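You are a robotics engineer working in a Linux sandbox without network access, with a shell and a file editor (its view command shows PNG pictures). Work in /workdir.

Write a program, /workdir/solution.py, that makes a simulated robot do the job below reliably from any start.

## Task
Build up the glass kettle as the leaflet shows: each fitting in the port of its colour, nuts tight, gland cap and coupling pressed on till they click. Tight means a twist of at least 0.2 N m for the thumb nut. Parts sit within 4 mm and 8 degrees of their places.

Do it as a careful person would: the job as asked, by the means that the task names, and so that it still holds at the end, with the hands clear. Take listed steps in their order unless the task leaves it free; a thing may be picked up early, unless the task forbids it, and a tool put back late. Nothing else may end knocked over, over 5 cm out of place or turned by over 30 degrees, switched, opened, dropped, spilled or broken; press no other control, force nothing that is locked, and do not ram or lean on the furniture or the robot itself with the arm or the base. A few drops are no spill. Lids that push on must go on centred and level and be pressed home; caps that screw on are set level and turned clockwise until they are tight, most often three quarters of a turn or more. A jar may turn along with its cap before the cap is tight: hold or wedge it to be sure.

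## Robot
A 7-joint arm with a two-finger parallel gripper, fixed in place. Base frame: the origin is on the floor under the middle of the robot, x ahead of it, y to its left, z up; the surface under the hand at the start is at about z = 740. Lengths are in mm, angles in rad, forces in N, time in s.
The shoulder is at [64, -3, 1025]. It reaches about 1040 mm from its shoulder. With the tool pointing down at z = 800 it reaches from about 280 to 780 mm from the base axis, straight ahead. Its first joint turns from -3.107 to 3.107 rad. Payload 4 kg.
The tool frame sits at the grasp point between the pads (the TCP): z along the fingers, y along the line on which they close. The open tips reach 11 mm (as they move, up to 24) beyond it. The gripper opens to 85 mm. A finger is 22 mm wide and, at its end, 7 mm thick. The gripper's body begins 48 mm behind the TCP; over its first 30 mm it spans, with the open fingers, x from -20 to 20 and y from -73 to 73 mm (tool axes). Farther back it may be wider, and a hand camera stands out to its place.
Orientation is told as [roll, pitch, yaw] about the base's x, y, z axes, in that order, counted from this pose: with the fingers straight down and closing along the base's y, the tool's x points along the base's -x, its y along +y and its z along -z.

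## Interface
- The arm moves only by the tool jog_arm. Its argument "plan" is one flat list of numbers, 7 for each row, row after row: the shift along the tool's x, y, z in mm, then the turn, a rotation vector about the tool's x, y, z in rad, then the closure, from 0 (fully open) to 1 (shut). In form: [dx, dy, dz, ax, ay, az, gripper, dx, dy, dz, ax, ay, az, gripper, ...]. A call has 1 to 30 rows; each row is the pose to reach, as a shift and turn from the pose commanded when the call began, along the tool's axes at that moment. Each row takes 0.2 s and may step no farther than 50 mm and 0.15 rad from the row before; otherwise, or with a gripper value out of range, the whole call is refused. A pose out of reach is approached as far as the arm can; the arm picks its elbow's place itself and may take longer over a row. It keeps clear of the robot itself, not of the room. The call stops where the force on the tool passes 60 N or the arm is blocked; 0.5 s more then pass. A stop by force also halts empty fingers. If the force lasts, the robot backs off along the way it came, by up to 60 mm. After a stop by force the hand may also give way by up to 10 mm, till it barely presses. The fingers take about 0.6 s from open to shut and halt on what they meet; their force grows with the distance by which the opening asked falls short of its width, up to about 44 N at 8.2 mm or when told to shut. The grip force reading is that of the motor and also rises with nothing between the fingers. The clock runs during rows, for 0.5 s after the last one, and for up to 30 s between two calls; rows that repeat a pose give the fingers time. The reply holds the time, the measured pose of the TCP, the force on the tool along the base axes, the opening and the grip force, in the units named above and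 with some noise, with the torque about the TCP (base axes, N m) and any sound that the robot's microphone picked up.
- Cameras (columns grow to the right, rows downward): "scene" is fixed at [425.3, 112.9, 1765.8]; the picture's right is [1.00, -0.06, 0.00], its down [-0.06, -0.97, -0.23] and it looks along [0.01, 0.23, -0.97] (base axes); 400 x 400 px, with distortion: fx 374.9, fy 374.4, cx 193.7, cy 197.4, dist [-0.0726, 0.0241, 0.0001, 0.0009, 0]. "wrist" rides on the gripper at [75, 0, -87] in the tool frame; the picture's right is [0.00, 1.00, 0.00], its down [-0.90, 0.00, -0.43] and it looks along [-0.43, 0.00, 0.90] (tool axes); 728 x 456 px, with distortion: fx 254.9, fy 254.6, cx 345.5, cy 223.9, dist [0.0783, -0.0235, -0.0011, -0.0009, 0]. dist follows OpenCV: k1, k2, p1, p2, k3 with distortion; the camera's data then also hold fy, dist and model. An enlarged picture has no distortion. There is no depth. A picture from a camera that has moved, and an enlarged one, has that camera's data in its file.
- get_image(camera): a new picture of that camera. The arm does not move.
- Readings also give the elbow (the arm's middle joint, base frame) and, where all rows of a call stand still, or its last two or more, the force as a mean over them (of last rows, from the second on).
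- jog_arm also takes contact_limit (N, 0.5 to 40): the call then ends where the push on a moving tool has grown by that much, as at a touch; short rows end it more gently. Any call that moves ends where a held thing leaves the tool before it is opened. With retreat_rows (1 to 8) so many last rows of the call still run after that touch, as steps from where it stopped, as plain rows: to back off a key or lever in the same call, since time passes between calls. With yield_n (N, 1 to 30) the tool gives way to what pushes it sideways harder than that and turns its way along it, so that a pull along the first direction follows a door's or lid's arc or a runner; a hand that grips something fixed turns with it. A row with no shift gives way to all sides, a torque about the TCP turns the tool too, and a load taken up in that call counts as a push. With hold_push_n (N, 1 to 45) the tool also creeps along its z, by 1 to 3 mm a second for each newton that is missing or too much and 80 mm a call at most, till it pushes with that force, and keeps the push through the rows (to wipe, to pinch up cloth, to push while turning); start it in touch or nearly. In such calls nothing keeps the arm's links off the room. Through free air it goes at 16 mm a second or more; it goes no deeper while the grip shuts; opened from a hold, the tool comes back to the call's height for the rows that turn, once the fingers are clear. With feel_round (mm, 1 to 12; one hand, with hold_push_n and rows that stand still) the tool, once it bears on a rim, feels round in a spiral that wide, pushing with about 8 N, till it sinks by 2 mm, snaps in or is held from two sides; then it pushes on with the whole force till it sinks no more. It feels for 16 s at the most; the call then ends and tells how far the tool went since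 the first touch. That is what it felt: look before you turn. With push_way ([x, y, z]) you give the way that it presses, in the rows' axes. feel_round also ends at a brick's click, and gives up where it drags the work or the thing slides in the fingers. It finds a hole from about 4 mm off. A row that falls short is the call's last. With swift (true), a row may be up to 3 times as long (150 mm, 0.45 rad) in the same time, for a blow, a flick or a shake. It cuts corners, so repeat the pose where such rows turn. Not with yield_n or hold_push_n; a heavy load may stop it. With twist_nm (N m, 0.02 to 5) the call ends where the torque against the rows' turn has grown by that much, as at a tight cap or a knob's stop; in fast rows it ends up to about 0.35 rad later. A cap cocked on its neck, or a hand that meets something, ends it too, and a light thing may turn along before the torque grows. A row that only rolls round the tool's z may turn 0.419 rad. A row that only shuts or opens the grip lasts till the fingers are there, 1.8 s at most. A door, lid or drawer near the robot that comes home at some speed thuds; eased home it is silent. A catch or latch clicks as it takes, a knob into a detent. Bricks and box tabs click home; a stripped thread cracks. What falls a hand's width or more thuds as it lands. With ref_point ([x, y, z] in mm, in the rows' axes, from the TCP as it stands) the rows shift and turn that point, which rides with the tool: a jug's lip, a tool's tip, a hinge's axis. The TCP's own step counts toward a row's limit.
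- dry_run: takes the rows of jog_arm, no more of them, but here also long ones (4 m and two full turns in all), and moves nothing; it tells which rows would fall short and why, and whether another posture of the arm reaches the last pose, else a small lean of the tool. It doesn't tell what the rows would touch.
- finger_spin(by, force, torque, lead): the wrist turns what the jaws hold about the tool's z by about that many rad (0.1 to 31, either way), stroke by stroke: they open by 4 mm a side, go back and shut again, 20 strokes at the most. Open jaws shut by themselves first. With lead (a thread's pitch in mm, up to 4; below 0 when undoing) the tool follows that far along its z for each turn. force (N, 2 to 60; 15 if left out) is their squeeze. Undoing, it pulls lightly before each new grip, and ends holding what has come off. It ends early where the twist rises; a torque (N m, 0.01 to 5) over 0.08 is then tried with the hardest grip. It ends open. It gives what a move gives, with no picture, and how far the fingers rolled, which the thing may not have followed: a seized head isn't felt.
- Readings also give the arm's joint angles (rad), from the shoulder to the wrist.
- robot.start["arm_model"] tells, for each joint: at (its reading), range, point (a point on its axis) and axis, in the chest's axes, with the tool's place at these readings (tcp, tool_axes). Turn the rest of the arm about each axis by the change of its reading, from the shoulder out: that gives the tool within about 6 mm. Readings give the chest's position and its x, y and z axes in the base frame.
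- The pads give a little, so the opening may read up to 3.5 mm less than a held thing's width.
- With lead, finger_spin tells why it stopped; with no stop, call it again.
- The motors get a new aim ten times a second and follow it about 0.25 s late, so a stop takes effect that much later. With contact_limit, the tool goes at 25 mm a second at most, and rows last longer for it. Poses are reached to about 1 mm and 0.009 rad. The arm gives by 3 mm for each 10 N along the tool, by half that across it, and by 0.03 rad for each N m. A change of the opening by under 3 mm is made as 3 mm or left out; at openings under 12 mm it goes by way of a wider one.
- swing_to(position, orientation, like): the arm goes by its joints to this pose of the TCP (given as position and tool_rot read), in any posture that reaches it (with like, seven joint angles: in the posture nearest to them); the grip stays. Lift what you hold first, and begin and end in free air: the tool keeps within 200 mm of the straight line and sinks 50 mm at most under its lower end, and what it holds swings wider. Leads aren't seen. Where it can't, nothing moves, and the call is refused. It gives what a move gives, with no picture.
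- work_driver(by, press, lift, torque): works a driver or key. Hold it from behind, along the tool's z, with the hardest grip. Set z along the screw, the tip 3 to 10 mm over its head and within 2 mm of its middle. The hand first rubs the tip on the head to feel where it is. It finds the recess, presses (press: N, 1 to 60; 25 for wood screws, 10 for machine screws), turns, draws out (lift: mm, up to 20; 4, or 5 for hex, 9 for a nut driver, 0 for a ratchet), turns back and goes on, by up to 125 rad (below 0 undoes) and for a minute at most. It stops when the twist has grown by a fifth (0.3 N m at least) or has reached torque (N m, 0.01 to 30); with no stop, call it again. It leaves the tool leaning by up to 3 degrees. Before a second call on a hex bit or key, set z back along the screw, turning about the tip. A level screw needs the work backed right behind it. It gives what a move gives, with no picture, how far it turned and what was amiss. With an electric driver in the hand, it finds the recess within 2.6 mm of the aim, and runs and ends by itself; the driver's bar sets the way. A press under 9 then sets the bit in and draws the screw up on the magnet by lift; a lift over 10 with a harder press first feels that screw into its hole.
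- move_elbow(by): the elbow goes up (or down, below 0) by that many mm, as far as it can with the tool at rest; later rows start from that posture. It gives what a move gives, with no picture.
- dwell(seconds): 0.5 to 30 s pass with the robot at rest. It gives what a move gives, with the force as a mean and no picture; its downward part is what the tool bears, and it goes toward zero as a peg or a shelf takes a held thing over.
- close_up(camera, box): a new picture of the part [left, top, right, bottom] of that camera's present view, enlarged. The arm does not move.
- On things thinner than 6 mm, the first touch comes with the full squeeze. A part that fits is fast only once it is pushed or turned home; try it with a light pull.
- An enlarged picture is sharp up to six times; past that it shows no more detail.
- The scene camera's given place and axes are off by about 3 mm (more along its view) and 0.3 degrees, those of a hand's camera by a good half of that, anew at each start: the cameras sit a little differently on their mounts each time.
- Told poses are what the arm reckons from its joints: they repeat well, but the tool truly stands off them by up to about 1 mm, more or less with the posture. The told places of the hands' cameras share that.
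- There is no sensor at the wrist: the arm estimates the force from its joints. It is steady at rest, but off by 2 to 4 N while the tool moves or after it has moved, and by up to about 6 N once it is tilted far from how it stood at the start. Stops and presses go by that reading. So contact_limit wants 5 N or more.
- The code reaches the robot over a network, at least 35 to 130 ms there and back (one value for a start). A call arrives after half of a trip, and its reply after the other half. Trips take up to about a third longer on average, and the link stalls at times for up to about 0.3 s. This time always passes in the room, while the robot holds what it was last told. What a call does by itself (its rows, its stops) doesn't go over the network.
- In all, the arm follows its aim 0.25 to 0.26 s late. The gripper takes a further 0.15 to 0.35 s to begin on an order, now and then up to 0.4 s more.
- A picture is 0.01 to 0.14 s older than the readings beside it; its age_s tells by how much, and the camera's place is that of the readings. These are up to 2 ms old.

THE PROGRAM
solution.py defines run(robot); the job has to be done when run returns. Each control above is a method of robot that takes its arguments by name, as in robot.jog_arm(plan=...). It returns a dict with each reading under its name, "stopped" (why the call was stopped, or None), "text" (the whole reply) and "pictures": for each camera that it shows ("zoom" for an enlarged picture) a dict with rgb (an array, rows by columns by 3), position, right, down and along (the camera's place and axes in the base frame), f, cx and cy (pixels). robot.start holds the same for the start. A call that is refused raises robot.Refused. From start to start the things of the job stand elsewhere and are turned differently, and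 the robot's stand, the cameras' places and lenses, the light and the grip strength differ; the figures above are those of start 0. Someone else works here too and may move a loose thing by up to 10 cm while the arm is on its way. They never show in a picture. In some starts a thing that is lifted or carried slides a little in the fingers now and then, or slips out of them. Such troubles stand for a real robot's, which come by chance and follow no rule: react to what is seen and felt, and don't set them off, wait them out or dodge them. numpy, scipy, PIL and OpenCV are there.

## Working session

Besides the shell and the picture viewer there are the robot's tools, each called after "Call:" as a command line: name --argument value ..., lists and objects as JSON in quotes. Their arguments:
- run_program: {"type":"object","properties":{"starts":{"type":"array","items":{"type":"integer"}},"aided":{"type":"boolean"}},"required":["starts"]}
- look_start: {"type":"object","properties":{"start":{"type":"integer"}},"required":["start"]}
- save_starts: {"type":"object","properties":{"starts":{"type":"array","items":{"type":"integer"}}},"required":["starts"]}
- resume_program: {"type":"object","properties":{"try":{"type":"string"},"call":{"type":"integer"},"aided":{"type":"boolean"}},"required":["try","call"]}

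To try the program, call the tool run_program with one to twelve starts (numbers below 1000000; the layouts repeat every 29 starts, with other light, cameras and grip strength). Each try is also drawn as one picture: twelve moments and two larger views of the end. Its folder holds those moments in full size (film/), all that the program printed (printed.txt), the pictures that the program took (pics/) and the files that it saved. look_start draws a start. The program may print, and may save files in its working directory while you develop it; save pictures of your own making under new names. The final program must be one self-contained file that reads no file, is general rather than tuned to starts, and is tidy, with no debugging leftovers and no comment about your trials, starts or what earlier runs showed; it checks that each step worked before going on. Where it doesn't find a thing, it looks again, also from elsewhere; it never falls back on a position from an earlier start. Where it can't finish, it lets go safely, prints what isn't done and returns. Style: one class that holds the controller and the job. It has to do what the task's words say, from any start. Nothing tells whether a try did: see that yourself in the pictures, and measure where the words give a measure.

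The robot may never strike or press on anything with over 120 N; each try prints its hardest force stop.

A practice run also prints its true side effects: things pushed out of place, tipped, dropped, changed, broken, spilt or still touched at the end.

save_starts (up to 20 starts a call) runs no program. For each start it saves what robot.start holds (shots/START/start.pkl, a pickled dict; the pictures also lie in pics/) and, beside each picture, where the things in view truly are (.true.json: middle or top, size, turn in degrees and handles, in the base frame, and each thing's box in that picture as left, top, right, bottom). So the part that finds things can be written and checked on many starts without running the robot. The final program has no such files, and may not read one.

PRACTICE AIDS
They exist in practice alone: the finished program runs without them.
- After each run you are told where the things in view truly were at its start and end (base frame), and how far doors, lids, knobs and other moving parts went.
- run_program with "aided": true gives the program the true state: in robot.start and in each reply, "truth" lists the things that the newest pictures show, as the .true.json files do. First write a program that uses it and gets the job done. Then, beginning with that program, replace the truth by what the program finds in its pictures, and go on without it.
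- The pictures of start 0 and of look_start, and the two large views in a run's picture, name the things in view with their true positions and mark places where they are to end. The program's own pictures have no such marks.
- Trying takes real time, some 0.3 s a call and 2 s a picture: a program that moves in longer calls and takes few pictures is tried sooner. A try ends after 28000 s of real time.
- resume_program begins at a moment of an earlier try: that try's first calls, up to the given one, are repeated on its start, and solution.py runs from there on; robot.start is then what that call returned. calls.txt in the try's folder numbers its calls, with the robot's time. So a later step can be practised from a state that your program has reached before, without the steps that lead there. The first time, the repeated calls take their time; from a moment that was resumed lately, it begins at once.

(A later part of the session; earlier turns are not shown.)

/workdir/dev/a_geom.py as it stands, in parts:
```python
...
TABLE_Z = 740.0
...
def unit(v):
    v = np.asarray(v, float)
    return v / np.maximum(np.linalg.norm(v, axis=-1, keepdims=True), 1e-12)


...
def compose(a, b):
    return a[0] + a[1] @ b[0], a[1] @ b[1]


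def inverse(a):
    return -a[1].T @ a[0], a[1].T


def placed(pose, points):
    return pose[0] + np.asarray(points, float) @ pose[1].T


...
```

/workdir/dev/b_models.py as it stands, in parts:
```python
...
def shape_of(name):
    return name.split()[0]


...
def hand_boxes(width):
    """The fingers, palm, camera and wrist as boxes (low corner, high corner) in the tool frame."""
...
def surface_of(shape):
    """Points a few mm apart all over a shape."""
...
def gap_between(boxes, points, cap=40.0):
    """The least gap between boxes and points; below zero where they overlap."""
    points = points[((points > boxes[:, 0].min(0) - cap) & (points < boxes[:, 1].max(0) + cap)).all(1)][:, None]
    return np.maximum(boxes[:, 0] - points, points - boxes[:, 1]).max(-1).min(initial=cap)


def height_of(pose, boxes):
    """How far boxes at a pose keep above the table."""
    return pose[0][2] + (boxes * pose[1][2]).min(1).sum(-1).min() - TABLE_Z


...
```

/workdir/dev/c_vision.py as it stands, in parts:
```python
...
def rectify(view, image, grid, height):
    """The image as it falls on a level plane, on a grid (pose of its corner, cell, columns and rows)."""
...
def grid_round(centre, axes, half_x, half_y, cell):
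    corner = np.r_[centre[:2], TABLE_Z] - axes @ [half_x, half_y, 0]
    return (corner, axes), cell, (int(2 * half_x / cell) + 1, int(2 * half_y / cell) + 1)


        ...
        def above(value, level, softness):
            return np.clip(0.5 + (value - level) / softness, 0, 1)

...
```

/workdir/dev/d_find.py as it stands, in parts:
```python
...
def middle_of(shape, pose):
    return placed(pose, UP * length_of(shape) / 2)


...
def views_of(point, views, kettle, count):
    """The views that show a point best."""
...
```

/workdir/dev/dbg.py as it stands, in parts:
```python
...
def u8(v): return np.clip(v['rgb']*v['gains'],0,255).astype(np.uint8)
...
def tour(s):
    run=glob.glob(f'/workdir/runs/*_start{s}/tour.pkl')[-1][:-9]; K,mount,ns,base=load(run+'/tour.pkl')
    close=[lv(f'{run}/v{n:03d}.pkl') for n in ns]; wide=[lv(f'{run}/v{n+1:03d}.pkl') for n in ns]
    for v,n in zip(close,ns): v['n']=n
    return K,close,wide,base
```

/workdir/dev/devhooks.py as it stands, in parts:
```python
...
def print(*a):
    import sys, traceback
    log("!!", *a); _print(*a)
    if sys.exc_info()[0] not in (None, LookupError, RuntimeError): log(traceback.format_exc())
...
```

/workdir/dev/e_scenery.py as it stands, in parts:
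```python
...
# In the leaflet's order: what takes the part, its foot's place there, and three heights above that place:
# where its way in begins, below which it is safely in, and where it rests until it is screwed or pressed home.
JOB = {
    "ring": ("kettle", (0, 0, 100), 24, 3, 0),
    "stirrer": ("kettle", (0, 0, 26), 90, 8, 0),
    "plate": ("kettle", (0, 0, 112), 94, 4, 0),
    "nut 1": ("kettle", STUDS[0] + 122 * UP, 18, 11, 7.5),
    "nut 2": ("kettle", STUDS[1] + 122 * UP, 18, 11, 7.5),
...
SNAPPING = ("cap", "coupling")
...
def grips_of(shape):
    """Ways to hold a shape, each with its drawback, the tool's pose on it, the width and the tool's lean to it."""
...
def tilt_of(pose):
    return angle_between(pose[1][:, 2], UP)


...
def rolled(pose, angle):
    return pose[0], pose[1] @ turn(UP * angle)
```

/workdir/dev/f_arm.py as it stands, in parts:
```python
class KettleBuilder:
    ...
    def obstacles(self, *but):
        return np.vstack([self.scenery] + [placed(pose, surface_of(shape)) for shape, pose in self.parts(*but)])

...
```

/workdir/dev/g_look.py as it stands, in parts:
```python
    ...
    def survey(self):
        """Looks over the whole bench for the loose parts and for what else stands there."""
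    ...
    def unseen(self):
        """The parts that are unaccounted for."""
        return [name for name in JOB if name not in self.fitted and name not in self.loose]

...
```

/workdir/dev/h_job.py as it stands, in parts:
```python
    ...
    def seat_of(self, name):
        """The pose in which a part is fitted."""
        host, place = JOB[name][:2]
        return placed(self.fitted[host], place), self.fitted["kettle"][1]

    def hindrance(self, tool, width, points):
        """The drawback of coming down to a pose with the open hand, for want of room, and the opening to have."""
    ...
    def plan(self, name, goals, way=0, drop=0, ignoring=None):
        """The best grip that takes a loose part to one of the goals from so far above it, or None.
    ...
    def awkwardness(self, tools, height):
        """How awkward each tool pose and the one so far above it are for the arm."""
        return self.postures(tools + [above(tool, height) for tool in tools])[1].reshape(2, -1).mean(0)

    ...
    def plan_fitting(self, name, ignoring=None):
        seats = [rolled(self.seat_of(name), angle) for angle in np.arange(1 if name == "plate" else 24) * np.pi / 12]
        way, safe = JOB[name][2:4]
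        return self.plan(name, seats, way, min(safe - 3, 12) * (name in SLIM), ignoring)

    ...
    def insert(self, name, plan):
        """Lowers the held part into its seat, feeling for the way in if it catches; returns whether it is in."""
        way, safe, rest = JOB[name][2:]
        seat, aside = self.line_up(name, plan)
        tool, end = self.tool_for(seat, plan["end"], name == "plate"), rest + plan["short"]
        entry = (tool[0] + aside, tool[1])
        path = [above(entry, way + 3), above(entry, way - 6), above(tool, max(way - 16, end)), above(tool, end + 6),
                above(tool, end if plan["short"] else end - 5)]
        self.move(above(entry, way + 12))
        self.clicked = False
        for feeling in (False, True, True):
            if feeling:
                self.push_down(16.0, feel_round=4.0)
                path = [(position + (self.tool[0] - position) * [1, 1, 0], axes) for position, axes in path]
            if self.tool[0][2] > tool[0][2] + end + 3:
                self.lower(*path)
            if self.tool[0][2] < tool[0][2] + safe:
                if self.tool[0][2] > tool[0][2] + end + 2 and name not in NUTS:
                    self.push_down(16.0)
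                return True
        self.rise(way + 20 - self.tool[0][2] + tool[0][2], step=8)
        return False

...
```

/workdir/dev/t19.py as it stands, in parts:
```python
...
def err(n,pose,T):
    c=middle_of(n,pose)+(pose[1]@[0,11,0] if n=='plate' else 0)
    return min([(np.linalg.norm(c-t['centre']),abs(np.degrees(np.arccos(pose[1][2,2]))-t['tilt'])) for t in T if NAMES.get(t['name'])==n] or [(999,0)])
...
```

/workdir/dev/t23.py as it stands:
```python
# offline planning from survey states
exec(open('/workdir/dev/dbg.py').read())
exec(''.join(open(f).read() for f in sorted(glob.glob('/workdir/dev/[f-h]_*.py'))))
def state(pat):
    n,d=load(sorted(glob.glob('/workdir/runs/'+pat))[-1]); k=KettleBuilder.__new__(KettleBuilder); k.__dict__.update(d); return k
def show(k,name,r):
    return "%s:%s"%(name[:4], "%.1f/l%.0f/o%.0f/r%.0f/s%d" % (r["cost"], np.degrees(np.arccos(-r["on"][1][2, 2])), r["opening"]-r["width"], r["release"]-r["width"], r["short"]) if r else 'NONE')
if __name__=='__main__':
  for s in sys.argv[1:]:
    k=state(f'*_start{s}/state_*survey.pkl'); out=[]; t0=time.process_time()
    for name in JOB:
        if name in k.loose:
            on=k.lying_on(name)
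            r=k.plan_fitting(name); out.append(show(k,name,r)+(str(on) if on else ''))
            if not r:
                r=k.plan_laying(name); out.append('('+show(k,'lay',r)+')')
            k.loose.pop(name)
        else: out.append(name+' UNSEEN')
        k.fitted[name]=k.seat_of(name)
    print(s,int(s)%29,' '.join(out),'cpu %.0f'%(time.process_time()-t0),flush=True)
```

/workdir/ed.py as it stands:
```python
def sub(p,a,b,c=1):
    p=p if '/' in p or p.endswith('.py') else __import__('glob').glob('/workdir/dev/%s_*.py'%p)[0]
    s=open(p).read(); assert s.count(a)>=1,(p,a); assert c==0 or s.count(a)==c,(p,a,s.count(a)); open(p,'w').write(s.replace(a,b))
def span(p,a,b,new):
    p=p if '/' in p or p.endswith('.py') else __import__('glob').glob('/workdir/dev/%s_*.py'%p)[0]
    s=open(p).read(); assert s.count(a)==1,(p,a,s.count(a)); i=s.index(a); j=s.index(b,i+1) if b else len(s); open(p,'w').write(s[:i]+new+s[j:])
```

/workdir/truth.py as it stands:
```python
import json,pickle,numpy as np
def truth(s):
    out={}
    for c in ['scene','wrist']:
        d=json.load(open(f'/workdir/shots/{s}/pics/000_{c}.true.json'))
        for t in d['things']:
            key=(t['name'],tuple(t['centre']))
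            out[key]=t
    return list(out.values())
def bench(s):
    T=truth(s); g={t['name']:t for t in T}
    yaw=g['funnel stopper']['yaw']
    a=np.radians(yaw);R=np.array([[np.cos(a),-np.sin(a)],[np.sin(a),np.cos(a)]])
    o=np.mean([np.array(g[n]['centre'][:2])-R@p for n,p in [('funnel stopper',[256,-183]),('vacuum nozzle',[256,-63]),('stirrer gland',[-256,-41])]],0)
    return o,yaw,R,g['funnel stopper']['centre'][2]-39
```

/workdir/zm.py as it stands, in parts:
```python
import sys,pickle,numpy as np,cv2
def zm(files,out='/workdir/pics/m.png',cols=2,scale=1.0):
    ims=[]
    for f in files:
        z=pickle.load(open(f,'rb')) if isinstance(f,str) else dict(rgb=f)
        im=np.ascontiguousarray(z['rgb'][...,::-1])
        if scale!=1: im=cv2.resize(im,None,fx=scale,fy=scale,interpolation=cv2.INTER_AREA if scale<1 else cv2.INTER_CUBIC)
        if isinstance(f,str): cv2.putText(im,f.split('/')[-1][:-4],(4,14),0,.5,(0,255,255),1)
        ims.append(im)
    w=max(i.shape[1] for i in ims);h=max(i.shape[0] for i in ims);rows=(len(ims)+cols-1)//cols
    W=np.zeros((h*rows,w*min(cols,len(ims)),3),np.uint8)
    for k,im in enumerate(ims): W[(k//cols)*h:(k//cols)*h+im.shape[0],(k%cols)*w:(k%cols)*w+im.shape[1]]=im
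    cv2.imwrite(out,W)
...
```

```bash
cd /workdir && sed -i "s/n,d=load(sorted(glob.glob('\/workdir\/runs\/'+pat))\[-1\])/n,d=load(sorted(glob.glob('\/workdir\/runs\/'+pat))[0])/" dev/t23.py && cat > /tmp/a.py <<'E'
exec(open('/workdir/dev/t23.py').read().split("if __name__")[0])
k=state('*_start68/state_*survey.pkl')
seat=k.seat_of('ring'); pts=k.obstacles('ring')
K=k.fitted['kettle']
for g in grips_of('ring'):
    tool=compose(seat,g['tool']); w=g['width']; shut=hand_boxes(w)
    local=(pts-tool[0])@tool[1]; near=local[np.abs(local-[0,0,-10]).max(1)<125]
    print(round(np.degrees(g['lean'])),round(g['drawback'],2),placed(inverse(K),tool[0]),'shut',round(gap_between(shut[:8],near),2),'body',round(gap_between(shut[8:],local),1),[round(gap_between(hand_boxes(w+o)[:8],near),1) for o in (22,14,8)], k.hindrance(tool,w,pts))
E
python3 /tmp/a.py
```

```text
0 0.83 [  0.     52.    127.954] shut -6.5 body 36.0 [np.float64(-5.0), np.float64(-5.8), np.float64(-5.2)] (inf, 85.0)
45 1.69 [ 19.07   52.    114.513] shut -2.71 body 11.0 [np.float64(-3.8), np.float64(-3.5), np.float64(-3.7)] (inf, 85.0)
45 2.14 [ 19.07   52.    118.013] shut -1.81 body 11.0 [np.float64(-3.8), np.float64(-3.5), np.float64(-3.4)] (inf, 85.0)
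45 1.51 [ 17.07   52.    114.513] shut -4.0 body 11.0 [np.float64(-3.8), np.float64(-3.6), np.float64(-4.0)] (inf, 85.0)
45 1.72 [ 17.07   52.    118.013] shut -3.01 body 11.0 [np.float64(-3.8), np.float64(-3.5), np.float64(-3.7)] (inf, 85.0)
45 1.44 [ 15.07   52.    114.513] shut -4.9 body 11.0 [np.float64(-3.8), np.float64(-5.0), np.float64(-5.4)] (inf, 85.0)
45 1.49 [ 15.07   52.    118.013] shut -4.0 body 11.0 [np.float64(-3.8), np.float64(-4.6), np.float64(-4.6)] (inf, 85.0)
45 1.35 [ 11.07   52.    114.513] shut -6.2 body 11.0 [np.float64(-4.7), np.float64(-6.7), np.float64(-6.5)] (inf, 85.0)
45 1.35 [ 11.07   52.    118.013] shut -5.7 body 11.0 [np.float64(-4.7), np.float64(-6.6), np.float64(-6.5)] (inf, 85.0)
45 1.29 [  5.07   52.    112.013] shut -6.5 body 11.0 [np.float64(-5.0), np.float64(-6.6), np.float64(-6.5)] (inf, 85.0)
45 1.29 [  5.07   52.    115.513] shut -6.5 body 11.0 [np.float64(-5.0), np.float64(-6.7), np.float64(-6.4)] (inf, 85.0)
45 1.99 [ 19.07  -52.    114.513] shut -5.42 body -2.8 [np.float64(-2.3), np.float64(-4.4), np.float64(-5.5)] (inf, 85.0)
45 2.44 [ 19.07  -52.    118.013] shut -6.53 body -0.3 [np.float64(-1.0), np.float64(-4.7), np.float64(-5.8)] (inf, 85.0)
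45 1.81 [ 17.07  -52.    114.513] shut -4.01 body -3.9 [np.float64(-1.6), np.float64(-3.8), np.float64(-4.1)] (inf, 85.0)
45 2.02 [ 17.07  -52.    118.013] shut -5.11 body -1.4 [np.float64(-1.0), np.float64(-3.8), np.float64(-4.9)] (inf, 85.0)
45 1.74 [ 15.07  -52.    114.513] shut -2.59 body -3.5 [np.float64(-1.7), np.float64(-3.2), np.float64(-2.9)] (inf, 85.0)
45 1.79 [ 15.07  -52.    118.013] shut -3.7 body -1.0 [np.float64(-0.9), np.float64(-2.9), np.float64(-3.7)] (inf, 85.0)
45 1.65 [ 11.07  -52.    114.513] shut -1.5 body -3.8 [np.float64(-1.5), np.float64(-2.3), np.float64(-2.5)] (inf, 85.0)
45 1.65 [ 11.07  -52.    118.013] shut -1.5 body -1.4 [np.float64(0.2), np.float64(-0.9), np.float64(-0.9)] (inf, 85.0)
45 1.59 [  5.07  -52.    112.013] shut -1.8 body -1.4 [np.float64(-1.7), np.float64(-3.2), np.float64(-2.5)] (inf, 85.0)
45 1.59 [  5.07  -52.    115.513] shut -1.8 body 1.1 [np.float64(-0.8), np.float64(-1.7), np.float64(-2.2)] (inf, 85.0)
135 3.26 [19.07  52.    99.487] shut -11.9 body -19.8 [np.float64(-6.2), np.float64(-7.8), np.float64(-9.1)] (inf, 85.0)
135 3.71 [ 19.07   52.    102.987] shut -11.9 body -20.1 [np.float64(-5.8), np.float64(-7.8), np.float64(-9.0)] (inf, 85.0)
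135 3.08 [17.07  52.    99.487] shut -11.9 body -19.8 [np.float64(-5.7), np.float64(-7.8), np.float64(-10.5)] (inf, 85.0)
135 3.3 [ 17.07   52.    102.987] shut -11.9 body -19.5 [np.float64(-6.3), np.float64(-7.8), np.float64(-10.4)] (inf, 85.0)
135 3.01 [15.07  52.    99.487] shut -12.26 body -19.2 [np.float64(-6.3), np.float64(-7.8), np.float64(-10.8)] (inf, 85.0)
135 3.06 [ 15.07   52.    102.987] shut -11.9 body -19.8 [np.float64(-6.3), np.float64(-7.8), np.float64(-10.8)] (inf, 85.0)
135 2.92 [11.07  52.    98.987] shut -13.27 body -20.0 [np.float64(-6.3), np.float64(-10.0), np.float64(-10.8)] (inf, 85.0)
135 2.92 [ 11.07   52.    102.487] shut -13.03 body -19.5 [np.float64(-6.9), np.float64(-10.3), np.float64(-11.0)] (inf, 85.0)
135 2.86 [  5.07   52.    101.487] shut -12.54 body -19.3 [np.float64(-8.3), np.float64(-11.8), np.float64(-12.2)] (inf, 85.0)
135 2.86 [  5.07   52.    104.987] shut -13.11 body -19.9 [np.float64(-8.3), np.float64(-10.3), np.float64(-13.3)] (inf, 85.0)
135 3.56 [ 19.07  -52.     99.487] shut -11.9 body -19.8 [np.float64(-6.2), np.float64(-7.8), np.float64(-9.1)] (inf, 85.0)
135 4.01 [ 19.07  -52.    102.987] shut -11.9 body -20.0 [np.float64(-5.8), np.float64(-7.8), np.float64(-9.0)] (inf, 85.0)
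135 3.38 [ 17.07  -52.     99.487] shut -11.9 body -19.8 [np.float64(-5.7), np.float64(-7.8), np.float64(-10.5)] (inf, 85.0)
135 3.6 [ 17.07  -52.    102.987] shut -11.9 body -19.5 [np.float64(-6.3), np.float64(-7.8), np.float64(-10.4)] (inf, 85.0)
135 3.31 [ 15.07  -52.     99.487] shut -12.26 body -19.2 [np.float64(-6.3), np.float64(-7.8), np.float64(-10.8)] (inf, 85.0)
135 3.36 [ 15.07  -52.    102.987] shut -11.9 body -19.8 [np.float64(-6.3), np.float64(-7.8), np.float64(-10.8)] (inf, 85.0)
135 3.22 [ 11.07  -52.     98.987] shut -13.27 body -20.0 [np.float64(-6.3), np.float64(-10.0), np.float64(-10.8)] (inf, 85.0)
135 3.22 [ 11.07  -52.    102.487] shut -13.03 body -19.5 [np.float64(-6.9), np.float64(-10.3), np.float64(-11.0)] (inf, 85.0)
135 3.16 [  5.07  -52.    101.487] shut -12.54 body -19.3 [np.float64(-8.3), np.float64(-11.8), np.float64(-12.2)] (inf, 85.0)
135 3.16 [  5.07  -52.    104.987] shut -13.11 body -19.9 [np.float64(-8.3), np.float64(-10.3), np.float64(-13.3)] (inf, 85.0)
```

```bash
cd /workdir && cat > /tmp/a.py <<'E'
exec(open('/workdir/dev/t23.py').read().split("if __name__")[0])
k=state('*_start68/state_*survey.pkl')
seat=rolled(k.seat_of('ring'),np.pi); pts=k.obstacles('ring')
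K=k.fitted['kettle']
for g in grips_of('ring')[:11]:
    tool=compose(seat,g['tool']); w=g['width']; shut=hand_boxes(w)
    local=(pts-tool[0])@tool[1]; near=local[np.abs(local-[0,0,-10]).max(1)<125]
    print(round(np.degrees(g['lean'])),round(g['drawback'],2),placed(inverse(K),tool[0]),'shut',round(gap_between(shut[:8],near),2),'body',round(gap_between(shut[8:],local),1),[float(round(gap_between(hand_boxes(w+o)[:8],near),1)) for o in (22,14,8)], k.hindrance(tool,w,pts))
E
python3 /tmp/a.py; grep -n "ring" dev_ctx4/e_scenery.py; sed -n '/^def grips_of/,/return grips/p' dev_ctx4/e_scenery.py; grep -h -A12 "PLAN ring" runs/024_start*/log.txt | grep -E "PLAN|HELD" | head -5;  python3 -c "
from truth import truth
print([t for t in truth(0) if 'ring' in t['name']])"
```

```text
0 0.83 [ -0.    -52.    127.954] shut -0.5 body 38.4 [9.5, 5.5, 2.5] (inf, 85.0)
45 1.69 [-19.07  -52.    114.513] shut -5.42 body -2.8 [-2.3, -4.4, -5.5] (inf, 85.0)
45 2.14 [-19.07  -52.    118.013] shut -6.53 body -0.3 [-1.0, -4.7, -5.8] (inf, 85.0)
45 1.51 [-17.07  -52.    114.513] shut -4.01 body -3.9 [-1.6, -3.8, -4.1] (inf, 85.0)
45 1.72 [-17.07  -52.    118.013] shut -5.11 body -1.4 [-1.0, -3.8, -4.9] (inf, 85.0)
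45 1.44 [-15.07  -52.    114.513] shut -2.59 body -3.5 [-1.7, -3.2, -2.9] (inf, 85.0)
45 1.49 [-15.07  -52.    118.013] shut -3.7 body -1.0 [-0.9, -2.9, -3.7] (inf, 85.0)
45 1.35 [-11.07  -52.    114.513] shut -1.5 body -3.8 [-1.5, -2.3, -2.5] (inf, 85.0)
45 1.35 [-11.07  -52.    118.013] shut -1.5 body -1.4 [0.2, -0.9, -0.9] (inf, 85.0)
45 1.29 [ -5.07  -52.    112.013] shut -1.8 body -1.4 [-1.7, -3.2, -2.5] (inf, 85.0)
45 1.29 [ -5.07  -52.    115.513] shut -1.8 body 1.1 [-0.8, -1.7, -2.2] (inf, 85.0)
73:    "ring": ("kettle", (0, 0, 100), 24, 0),
97:    "ring": ((2, 12, 8, 0),), "stirrer": ((140, 178, 5, 0), (110, 150, 5, 0), (80, 120, 5, 0), (50, 90, 5, 0.2)),
128:            part = (foot + [0, 52 * (shape == "ring"), 0], frame(axis, outward))
129:            if touch >= 5 and (shape == "ring" or gap_between(hand_boxes(width + 1), placed(part, surface_of(shape))) > 0):
def grips_of(shape):
    """Ways to hold a shape, each with its drawback, the tool's pose on it, the width and the tool's lean to it."""
    grips = []
    leans = np.radians((0, 15, 30, 45, 60, 75, 90, 135) if shape in SLIM else (0, 15, 30, 45, 135))
    for (low, high, radius, flaw), lean, side in itertools.product(SECTIONS[shape], leans, (1, -1)):
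        width, tip = 2 * radius, finger_reach(2 * radius) * UP
        axis = np.array([-side * np.sin(lean), 0, -np.cos(lean)])
        outward = np.array([side * np.cos(lean), 0, -np.sin(lean)])
        feet = [(tip + np.sin(lean) * (10 * outward - 11 * axis) - (low + rise) * axis, 0.0)
                for rise in (0, 2.5, 5) if lean < 0.8 and (lean or side > 0)]
        for bite in (6, 8, 10, 14, 20) if lean > (0.3 if shape in SLIM else 0.6) else ():
            line = tip - [11 * np.sign(outward[0]), 0, 0] + bite * outward + np.arange(-40, 40)[:, None] * axis
            middle = line[on_pads(line, width)].mean(0)
            feet += [(middle - ((low + high) / 2 + rise) * axis, 3 / bite - 0.15) for rise in (0, 3.5)]
        for foot, shallow in feet:
            touch = on_pads(foot + np.arange(low, high)[:, None] * axis, width).sum()
            part = (foot + [0, 52 * (shape == "ring"), 0], frame(axis, outward))
            if touch >= 5 and (shape == "ring" or gap_between(hand_boxes(width + 1), placed(part, surface_of(shape))) > 0):
                drawback = flaw + shallow + 5 / min(touch, 18) + (0.4 if shape in SLIM else 1.0) * lean + 0.3 * (side < 0)
                grips.append({"drawback": drawback, "tool": inverse(part), "width": width, "lean": lean})
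    return grips
PLAN ring cost 0.93 on [13.46 50.23 26.45] lean 0 pickz -1.00 open 38 rel 38 short 0 cpu 0.2
PLAN ring cost 0.91 on [ 50.23 -13.46  26.45] lean 0 pickz -1.00 open 38 rel 38 short 0 cpu 0.3
PLAN ring cost 1.01 on [ 50.23 -13.46  26.45] lean 0 pickz -1.00 open 38 rel 38 short 0 cpu 0.3
PLAN ring cost 0.91 on [-52.     0.    26.45] lean 0 pickz -1.00 open 38 rel 38 short 0 cpu 0.2
PLAN ring cost 0.93 on [-13.46 -50.23  26.45] lean 0 pickz -1.00 open 38 rel 38 short 0 cpu 0.3
[{'name': 'seal ring', 'centre': [414.0, 166.0, 746.0], 'size': [120.0, 120.0, 12.0], 'yaw': -135.0, 'tilt': 0, 'foot_top_z': [740.0, 752.0], 'box': [200, 181, 275, 248]}]
```

```bash
cd /workdir && grep -h -E "INSERT ring|CHECK ring|HELD.*ring" runs/02[0-5]_start*/log.txt | cut -c1-150 | head -30; python3 -c "
from truth import truth
print([t for t in truth(0) if 'kettle' in t['name']])"
```

```text
HELD 87 ring [ 0.06 -0.56  0.  ] [-0.15 -0.21 -0.06] support 0.82 cpu 0.1
INSERT ring True [-0.01  0.49  2.4 ]
CHECK ring -0.19
HELD 206 ring [ 0.43 -0.5   0.31] [ 0.11 -0.05  0.  ] support 0.82 cpu 0.1
INSERT ring True [-0.57 -0.4   1.41]
CHECK ring -0.05
HELD 200 ring [1.25 0.13 0.92] [0.23 0.42 0.04] support 0.81 cpu 0.1
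INSERT ring True [ 0.2  -0.01 -0.04]
CHECK ring -0.1
HELD 231 ring [ 0.2  -0.34  0.11] [-0.04 -0.13 -0.05] support 0.81 cpu 0.1
INSERT ring True [-0.42  0.45  1.09]
CHECK ring 0.02
HELD 222 ring [ 0.02 -0.78  0.11] [0.31 0.07 0.15] support 0.81 cpu 0.1
INSERT ring True [0.65 0.12 1.75]
CHECK ring -0.28
HELD 233 ring [ 0.55 -1.04  0.42] [ 0.02 -0.19  0.03] support 0.81 cpu 0.1
INSERT ring True [ 0.11 -0.04  0.62]
CHECK ring -0.01
HELD 224 ring [ 0.68 -0.08  0.42] [-0.02 -1.14 -0.08] support 0.82 cpu 0.1
INSERT ring True [0.37 0.23 1.2 ]
CHECK ring -0.15
[{'name': 'glass kettle', 'centre': [444.0, 409.0, 810.0], 'size': [166.0, 166.0, 140.0], 'yaw': -45.0, 'tilt': 0, 'foot_top_z': [740.0, 880.0], 'box': [330, 186, 446, 312]}]
```

```bash
cd /workdir && python3 - <<'E'
from ed import *
sub('e','"ring": ("kettle", (0, 0, 100), 24, 3, 0)','"ring": ("kettle", (0, 0, 100), 24, 3, 2)')
sub('e','and where it rests until it is screwed or pressed home.','and where it first meets resistance.')
span('h','''        seats = [rolled(self.seat_of(name), angle)''','''        return self.plan(name, seats''','''        way, safe, rest = JOB[name][2:]
        seat = above(self.seat_of(name), rest * (name not in SNAPPING))
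        seats = [rolled(seat, angle) for angle in np.arange(1 if name == "plate" else 24) * np.pi / 12]
''')
E
sed -n '/def plan_fitting/,/^$/p' dev/h_job.py; cat ed.py
```

```text
    def plan_fitting(self, name, ignoring=None):
        way, safe, rest = JOB[name][2:]
        seat = above(self.seat_of(name), rest * (name not in SNAPPING))
        seats = [rolled(seat, angle) for angle in np.arange(1 if name == "plate" else 24) * np.pi / 12]
        return self.plan(name, seats, way, min(safe - 3, 12) * (name in SLIM), ignoring)

def sub(p,a,b,c=1):
    p=p if '/' in p or p.endswith('.py') else __import__('glob').glob('/workdir/dev/%s_*.py'%p)[0]
    s=open(p).read(); assert s.count(a)>=1,(p,a); assert c==0 or s.count(a)==c,(p,a,s.count(a)); open(p,'w').write(s.replace(a,b))
def span(p,a,b,new):
    p=p if '/' in p or p.endswith('.py') else __import__('glob').glob('/workdir/dev/%s_*.py'%p)[0]
    s=open(p).read(); assert s.count(a)==1,(p,a,s.count(a)); i=s.index(a); j=s.index(b,i+1) if b else len(s); open(p,'w').write(s[:i]+new+s[j:])
```

```bash
cd /workdir && export OMP_NUM_THREADS=1 && (python3 dev/t23.py 68 69 70 71 & python3 dev/t23.py 72 73 74 75; wait); cat > dev/t24.py <<'E'
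# survey result vs truth from the first survey state
exec(open('/workdir/dev/t23.py').read().split("if __name__")[0])
exec(open('/workdir/dev/t19.py').read().split('\n',3)[3].split("def offline")[0])
for s in sys.argv[1:]:
    k=state(f'*_start{s}/state_*survey.pkl'); T=truth(int(s)%29)
    print(s,int(s)%29,'unseen',k.unseen(),' '.join('%s %.0f/%.0f'%(n[:4],*err(shape_of(n),p,T)) for n,p in k.loose.items() if err(shape_of(n),p,T)[0]>2.5 or err(shape_of(n),p,T)[1]>3),len(k.scenery),len(k.bare_spots))
E
python3 dev/t24.py 68 69 70 71 72 73 74 75
```

```text
68 10 ring:1.2/l0/o22/r22/s0 stir:2.5/l75/o22/r22/s0 plat:1.3/l15/o22/r22/s0 nut :0.8/l0/o22/r22/s0 nut :0.7/l0/o22/r22/s0 nut :NONE (lay:NONE) glan:0.9/l0/o22/r22/s0 cap:1.9/l30/o22/r22/s0 coup:2.4/l45/o22/r22/s0 pock:3.7/l90/o22/r8/s12 ther:1.5/l45/o22/r22/s0 funn:1.9/l90/o22/r22/s0 stop:1.0/l0/o22/r22/s0 cond:0.7/l15/o22/r22/s0 nozz:0.9/l0/o22/r22/s0 cpu 29
72 14 ring:1.3/l0/o22/r22/s0 stir:3.6/l90/o22/r8/s4 plat:1.0/l0/o22/r22/s0 nut :1.5/l15/o22/r22/s0 nut :0.7/l0/o22/r22/s0 nut :1.4/l15/o22/r22/s0 glan:NONE (lay:NONE) cap:2.2/l0/o22/r22/s0 coup:0.6/lnan/o22/r22/s0 pock:2.0/l75/o22/r22/s4 ther:1.7/l75/o22/r22/s0 funn:2.3/l90/o22/r22/s0 stop:1.3/l0/o22/r22/s0 cond:0.8/l15/o22/r22/s0 nozz:1.2/l0/o22/r22/s0 cpu 33
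69 11 ring:1.2/l0/o22/r22/s0 stir:3.1/l90/o22/r14/s0 plat:1.2/l0/o22/r22/s0 nut :1.4/l15/o22/r22/s0 nut :1.3/l15/o22/r22/s0 nut :1.0/l0/o22/r22/s0 glan:1.1/l0/o22/r22/s0 cap:1.7/l15/o22/r22/s0 coup:0.6/l0/o22/r22/s0 pock:1.6/l45/o22/r22/s0 ther:NONE (lay:NONE) funn:NONE (lay:NONE) stop:1.4/l15/o22/r22/s0 cond:3.1/l75/o22/r22/s0 nozz:1.5/l15/o22/r22/s0 cpu 18
73 15 ring:1.2/l0/o22/r22/s0 stir:2.7/l75/o22/r14/s0 plat:1.0/l0/o22/r22/s0 nut :1.9/l30/o22/r22/s0 nut :0.7/l0/o22/r22/s0 nut :0.8/l0/o22/r22/s0 glan:0.9/l0/o22/r22/s0 cap:1.5/l15/o22/r22/s0 coup:0.8/l0/o22/r22/s0 pock:2.1/l90/o22/r22/s0 ther:2.2/l75/o22/r22/s0 funn:1.2/l45/o22/r22/s0 stop:1.5/l15/o22/r22/s0 cond:0.8/l0/o22/r22/s0 nozz:1.3/l0/o22/r22/s0 cpu 14
70 12 ring:1.3/l0/o22/r22/s0 stir:3.6/l60/o22/r14/s0 plat:0.9/l0/o22/r22/s0 nut :0.9/l0/o22/r22/s0 nut :0.8/l0/o22/r22/s0 nut :0.7/l0/o22/r22/s0 glan:0.9/l0/o22/r22/s0 cap:NONE (lay:NONE) coup:1.0/l15/o22/r22/s0 pock:NONE (lay:3.3/l75/o8/r22/s0) ther:2.7/l90/o22/r22/s0 funn:1.7/l75/o22/r22/s0 stop:1.0/l0/o22/r22/s0 cond:0.5/l0/o22/r22/s0 nozz:0.9/l0/o22/r22/s0 cpu 19
74 16 ring:1.2/lnan/o22/r22/s0 stir:2.0/l90/o22/r22/s0 plat:0.9/l0/o22/r22/s0 nut :2.0/l15/o22/r22/s0 nut :0.7/l0/o22/r22/s0 nut :0.7/l0/o22/r22/s0 glan:0.8/l0/o22/r22/s0 cap:NONE['funnel'] (lay:NONE) coup:1.2/l15/o22/r22/s0 pock:2.0/l45/o22/r22/s12 ther:1.9/l75/o22/r22/s0 funn:2.8/l90/o22/r22/s0 stop:1.0/l0/o22/r22/s0 cond:0.5/l0/o22/r22/s0 nozz:0.9/l0/o22/r22/s0 cpu 22
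71 13 ring:1.2/l0/o22/r22/s0 stir:3.9/l90/o22/r14/s0 plat:1.0/l0/o22/r22/s0 nut :0.7/l0/o22/r22/s0 nut :0.8/l0/o22/r22/s0 nut :0.8/l0/o22/r22/s0 glan:0.8/l0/o22/r22/s0 cap:1.0/l0/o22/r22/s0 coup:0.6/l0/o22/r22/s0 pock:2.8/l90/o22/r22/s12 ther:2.3/l90/o22/r22/s0 funn:1.7/l75/o22/r22/s0 stop:1.1/l0/o22/r22/s0 cond:0.6/lnan/o22/r22/s0 nozz:1.1/l0/o22/r22/s0 cpu 15
75 17 ring:1.5/l0/o22/r22/s0['condenser'] stir:1.6/l75/o22/r22/s0 plat:1.0/l0/o22/r22/s0 nut :0.8/l0/o22/r22/s0 nut :0.7/l0/o22/r22/s0 nut :0.9/l0/o22/r22/s0 glan:0.9/l0/o22/r22/s0 cap:1.0/l0/o22/r22/s0 coup:0.7/l0/o22/r22/s0 pock:3.0/l90/o14/r22/s12 ther:2.1/l90/o22/r22/s0 funn:1.6/l75/o22/r22/s0 stop:0.9/l0/o22/r22/s0 cond:1.6/l75/o22/r22/s0 nozz:0.9/l0/o22/r22/s0 cpu 15
68 10 unseen [] cond 4/0 21756 497
69 11 unseen [] stir 4/0 nut  3/0 nut  3/0 cond 6/1 cap 3/0 glan 3/0 pock 4/1 21264 464
70 12 unseen [] stir 5/1 cap 150/55 cond 4/0 22063 489
71 13 unseen [] cond 3/0 19350 511
72 14 unseen [] stir 5/0 cond 3/0 19594 505
73 15 unseen [] stir 4/0 19491 475
74 16 unseen [] plat 3/0 stir 4/1 cond 4/0 19870 466
75 17 unseen [] stir 3/0 cond 4/0 ther 4/2 23134 496/workdir/dev/t23.py:7: RuntimeWarning: invalid value encountered in arccos
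  return "%s:%s"%(name[:4], "%.1f/l%.0f/o%.0f/r%.0f/s%d" % (r["cost"], np.degrees(np.arccos(-r["on"][1][2, 2])), r["opening"]-r["width"], r["release"]-r["width"], r["short"]) if r else 'NONE')
/workdir/dev/t23.py:7: RuntimeWarning: invalid value encountered in arccos
  return "%s:%s"%(name[:4], "%.1f/l%.0f/o%.0f/r%.0f/s%d" % (r["cost"], np.degrees(np.arccos(-r["on"][1][2, 2])), r["opening"]-r["width"], r["release"]-r["width"], r["short"]) if r else 'NONE')
```

```bash
cd /workdir && cat > dev/t25.py <<'E'
# why no plan: STARTNO NAME ...
exec(open('/workdir/dev/t23.py').read().split("if __name__")[0])
def why(k,name):
    shape,pose,points=shape_of(name),k.loose[name],k.obstacles(name)
    print(name,'at',middle_of(shape,pose),'tilt',np.degrees(tilt_of(pose)),'dist from base',np.linalg.norm((middle_of(shape,pose)-k.base)[:2]))
    start = np.arctan2(pose[1][2, 1], pose[1][2, 0]) if abs(pose[1][2, 2]) < 0.95 else 0.0
    ch=[(g,compose(rolled(pose,r),g['tool'])) for g in grips_of(shape) for r in start+np.arange(24)*np.pi/12]
    ch=[(g,t) for g,t in ch if t[1][2,2]<-.3 and height_of(t,hand_boxes(g['width']))>1.5]
    aw=k.awkwardness([t for g,t in ch],60); ok=[c for c,a in zip(ch,aw) if np.isfinite(a)]
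    ok=ok[::max(1,len(ok)//300)]
    h=[k.hindrance(t,g['width'],points)[0] for g,t in ok]
    parts=np.vstack([placed(p,surface_of(s)) for s,p in k.parts(name)])
    h2=[k.hindrance(t,g['width'],parts)[0] for g,t in ok]
    print(' choices',len(ch),'reach',np.isfinite(aw).sum(),'of',len(ok),'room',np.isfinite(h).sum(),'room w/o scenery',np.isfinite(h2).sum(), sorted(set(round(np.degrees(g['lean'])) for (g,t),x in zip(ok,h) if np.isfinite(x))))
def topview(k,name,half=130):
    c=middle_of(shape_of(name),k.loose[name]); S=2; im=np.zeros((2*half*S,2*half*S,3),np.uint8)
    def put(P,col):
        for p in P[np.argsort(P[:,2])]:
            u=((p[0]-c[0]+half)*S,(half-(p[1]-c[1]))*S); h=p[2]-TABLE_Z
            if 0<=u[0]<im.shape[1] and 0<=u[1]<im.shape[0]: cv2.circle(im,(int(u[0]),int(u[1])),2,col(h),-1)
    put(k.scenery,lambda h:tuple(int(x) for x in cv2.applyColorMap(np.uint8([[min(255,h*2.5)]]),cv2.COLORMAP_JET)[0,0]))
    for s,p in k.parts(name): put(placed(p,surface_of(s)),lambda h:(150,150,150))
    put(placed(k.loose[name],surface_of(shape_of(name))),lambda h:(255,255,255))
    b=unit((k.base-c)[:2]); cv2.line(im,(half*S,half*S),(int((half+b[0]*200)*S),int((half-b[1]*200)*S)),(0,255,0),1)
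    return im
if __name__=='__main__':
    ims=[]
    for a in sys.argv[1:]:
        s,name=a.split(':'); name=name.replace('_',' '); k=state(f'*_start{s}/state_*survey.pkl')
        for n in list(JOB)[:list(JOB).index(name)]: k.loose.pop(n,None); k.fitted[n]=k.seat_of(n)
        why(k,name); im=topview(k,name)
        K,close,wide,base=tour(int(s)); c=middle_of(shape_of(name),k.loose[name]); v=views_of(c,close,K,1)[0]
        g=grid_round(c,np.eye(3),130,130,.5); ph=rectify(v,u8(v),g,10)[:520,:520,::-1]
        ph=cv2.resize(ph,(520,520))[::-1]
        ims.append(np.vstack([im,ph]))
    cv2.imwrite('/workdir/pics/m.png',cv2.resize(np.hstack(ims),None,fx=.7,fy=.7,interpolation=cv2.INTER_AREA))
E
python3 dev/t25.py 68:nut_3 72:gland 69:thermometer 69:funnel 70:pocket
```

```text
nut 3 at [ 492.352 -366.788  748.649] tilt 0.005145746676733269 dist from base 566.9759814487157
 choices 408 reach 327 of 327 room 0 room w/o scenery 215 []
gland at [339.771 454.106 817.501] tilt 0.0037925547945156643 dist from base 533.389997685558
 choices 936 reach 684 of 342 room 0 room w/o scenery 338 []
thermometer at [538.959 574.619 751.407] tilt 80.35679581559602 dist from base 747.979521746423
 choices 340 reach 67 of 67 room 0 room w/o scenery 0 []
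funnel at [722.288 211.557 756.457] tilt 87.50437239093334 dist from base 695.22631538339
 choices 459 reach 309 of 309 room 0 room w/o scenery 214 []
pocket at [280.682 197.688 750.29 ] tilt 84.19865398496236 dist from base 296.3450599948736
 choices 152 reach 82 of 82 room 5 room w/o scenery 5 [60, 75]
```

View /workdir/pics/m.png

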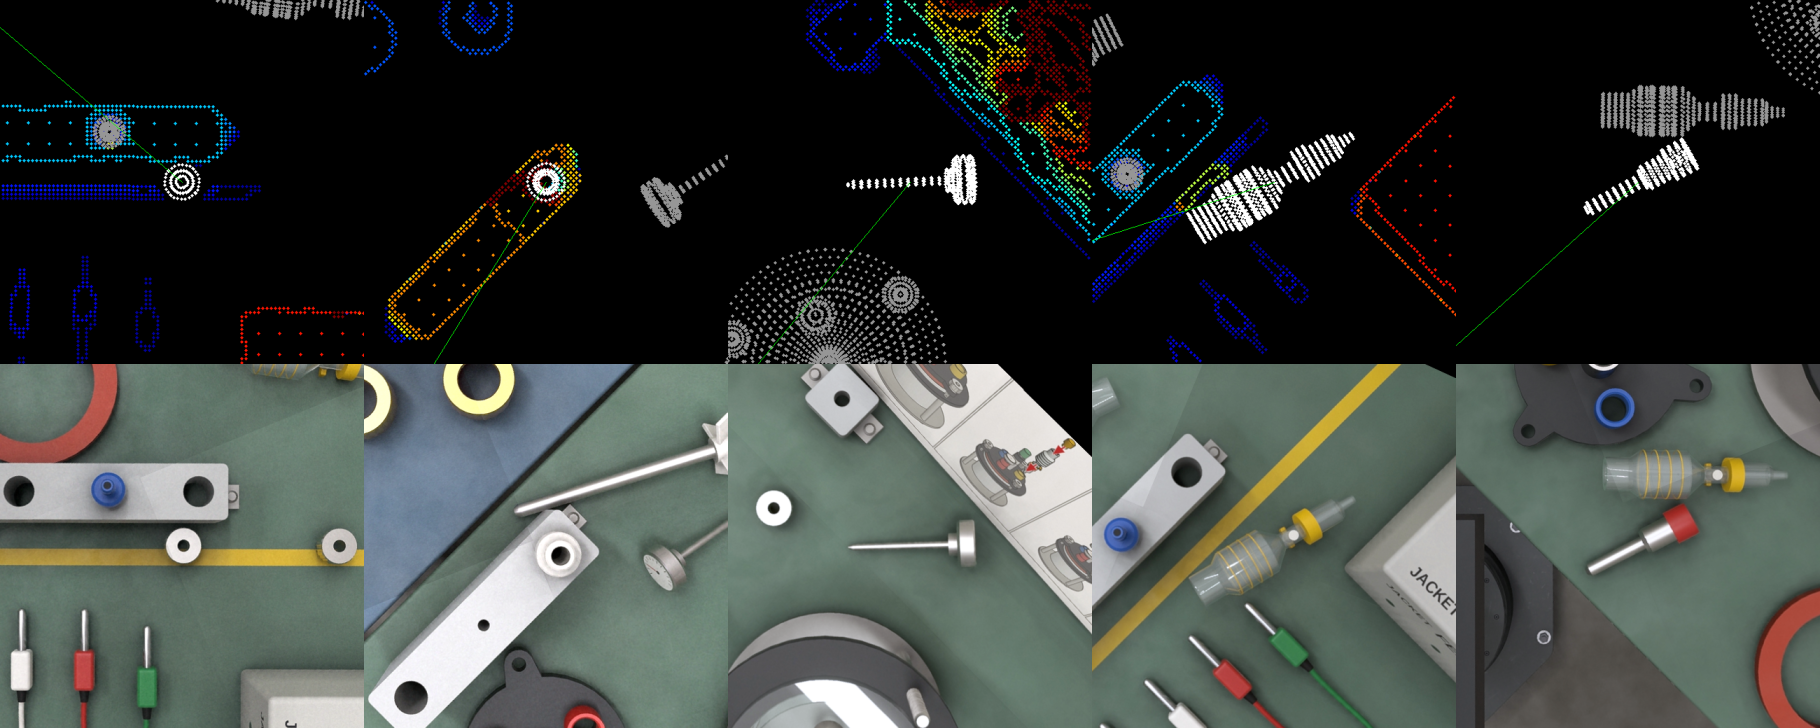

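```bash
cd /workdir && cat > /tmp/a.py <<'E'
exec(open('/workdir/dev/t25.py').read().split("if __name__=='__main__':\n    ims")[0])
k=state('*_start69/state_*survey.pkl'); name='thermometer'
for n in list(JOB)[:list(JOB).index(name)]: k.loose.pop(n,None); k.fitted[n]=k.seat_of(n)
shape,pose=name,k.loose[name]
print(k.base,k.fitted['kettle'][0],pose[0],pose[1][:,2])
start = np.arctan2(pose[1][2, 1], pose[1][2, 0])
ch=[(g,compose(rolled(pose,r),g['tool']),r-start) for g in grips_of(shape) for r in start+np.arange(24)*np.pi/12]
ch=[(g,t,r) for g,t,r in ch if t[1][2,2]<-.3 and height_of(t,hand_boxes(g['width']))>1.5]
aw=k.awkwardness([t for g,t,r in ch],60)
for (g,t,r),a in list(zip(ch,aw)):
    if np.isfinite(a) and np.random.rand()<.4:
        B=hand_boxes(g['width']); gaps={n:[round(gap_between(b[None],(placed(p,surface_of(shape_of(n)))-t[0])@t[1])) for b in B[8:]] for n,p in {**k.fitted,**k.loose}.items() if n!=name}
        print(g['width'],round(np.degrees(g['lean'])),round(np.degrees(r)),t[1][:,2].round(2),round(a,1),'h',round(height_of(t,B[8:])),{n:v for n,v in gaps.items() if min(v)<5})
E
python3 /tmp/a.py
```

```text
[60.   0.1  0. ] [481.349 443.425 740.   ] [494.639 572.649 743.869] [0.985 0.044 0.168]
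34 90 15 [ 0.15  0.27 -0.95] 0.0 h 56 {'kettle': [2, 2, 40, 6, 6, 40], 'plate': [10, 1, 40, 20, 8, 40], 'nut 1': [11, -4, 40, 18, 4, 40]}
34 90 15 [ 0.15  0.27 -0.95] 0.0 h 58 {'kettle': [-4, 2, 40, 6, 10, 40], 'plate': [1, 0, 40, 20, 2, 40], 'nut 1': [4, -6, 40, 18, 8, 40]}
34 90 15 [ 0.15  0.27 -0.95] 0.0 h 59 {'kettle': [-3, 2, 40, 6, 10, 40], 'plate': [4, 0, 40, 20, 3, 40], 'nut 1': [6, -6, 40, 18, 8, 40]}
34 90 15 [ 0.15  0.27 -0.95] 0.0 h 59 {'kettle': [-3, 2, 7, 40, 40, 40], 'plate': [4, 0, 17, 40, 40, 40], 'nut 1': [6, -6, 12, 40, 40, 40]}
34 90 15 [ 0.15  0.27 -0.95] 0.0 h 57 {'kettle': [-3, 2, 7, 40, 40, 40], 'plate': [4, 0, 17, 40, 40, 40], 'nut 1': [7, -6, 12, 40, 40, 40]}
34 135 0 [ 0.81  0.04 -0.58] 0.1 h 39 {'kettle': [-19, 7, 25, 34, 29, 40], 'ring': [-2, 30, 40, 40, 23, 40], 'plate': [2, 29, 40, 40, 19, 40]}
34 135 345 [ 0.82 -0.15 -0.55] 0.1 h 26 {'kettle': [-7, 21, 28, 40, 40, 40]}
34 135 345 [ 0.82 -0.15 -0.55] 0.1 h 27 {'kettle': [-6, 20, 28, 40, 40, 40]}
34 135 15 [ 0.8   0.22 -0.55] 0.3 h 25 {'kettle': [-20, -18, 7, 15, 16, 38], 'ring': [5, 0, 27, 24, 8, 40], 'plate': [13, -4, 36, 20, -6, 40]}
34 135 345 [ 0.82 -0.15 -0.55] 0.1 h 25 {'kettle': [-7, 20, 27, 40, 40, 40]}
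34 135 0 [ 0.81  0.04 -0.58] 0.1 h 37 {'kettle': [-19, 7, 25, 34, 28, 40], 'ring': [-1, 30, 40, 40, 23, 40], 'plate': [2, 29, 40, 40, 19, 40]}
34 135 0 [ 0.81  0.04 -0.58] 0.1 h 35 {'kettle': [-19, 7, 25, 34, 27, 40], 'ring': [0, 30, 40, 40, 22, 40], 'plate': [3, 29, 40, 40, 19, 40]}
5.0 75 15 [-0.11  0.25 -0.96] 0.6 h 55 {'kettle': [-15, 2, 11, 40, 40, 40], 'ring': [2, 9, 18, 40, 40, 40], 'plate': [-7, 0, 15, 40, 40, 40], 'nut 1': [1, -6, 12, 40, 40, 40]}
5.0 90 0 [ 0.17  0.01 -0.99] 0.6 h 73 {'kettle': [-16, 25, 37, 31, 40, 40], 'ring': [2, 30, 40, 40, 40, 40], 'plate': [-4, 29, 40, 40, 31, 40], 'nut 1': [-5, 30, 40, 40, 35, 40]}
5.0 90 0 [ 0.17  0.01 -0.99] 0.7 h 74 {'kettle': [-13, 26, 38, 31, 40, 40], 'ring': [2, 30, 40, 40, 40, 40], 'plate': [-4, 29, 40, 40, 31, 40], 'nut 1': [-5, 30, 40, 40, 33, 40]}
5.0 90 0 [ 0.17  0.01 -0.99] 0.6 h 73 {'kettle': [-16, 25, 25, 40, 29, 40], 'ring': [2, 30, 40, 40, 40, 40], 'plate': [-4, 29, 40, 40, 40, 40], 'nut 1': [-5, 30, 40, 40, 28, 40]}
5.0 90 0 [ 0.17  0.01 -0.99] 0.7 h 74 {'kettle': [-13, 26, 25, 40, 29, 40], 'ring': [2, 30, 40, 40, 40, 40], 'plate': [-4, 29, 40, 40, 40, 40], 'nut 1': [-5, 30, 40, 40, 28, 40]}
5.0 135 0 [ 0.81  0.04 -0.58] 0.1 h 32 {'kettle': [-20, 9, 26, 31, 28, 40], 'ring': [-1, 30, 40, 40, 27, 40]}
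```

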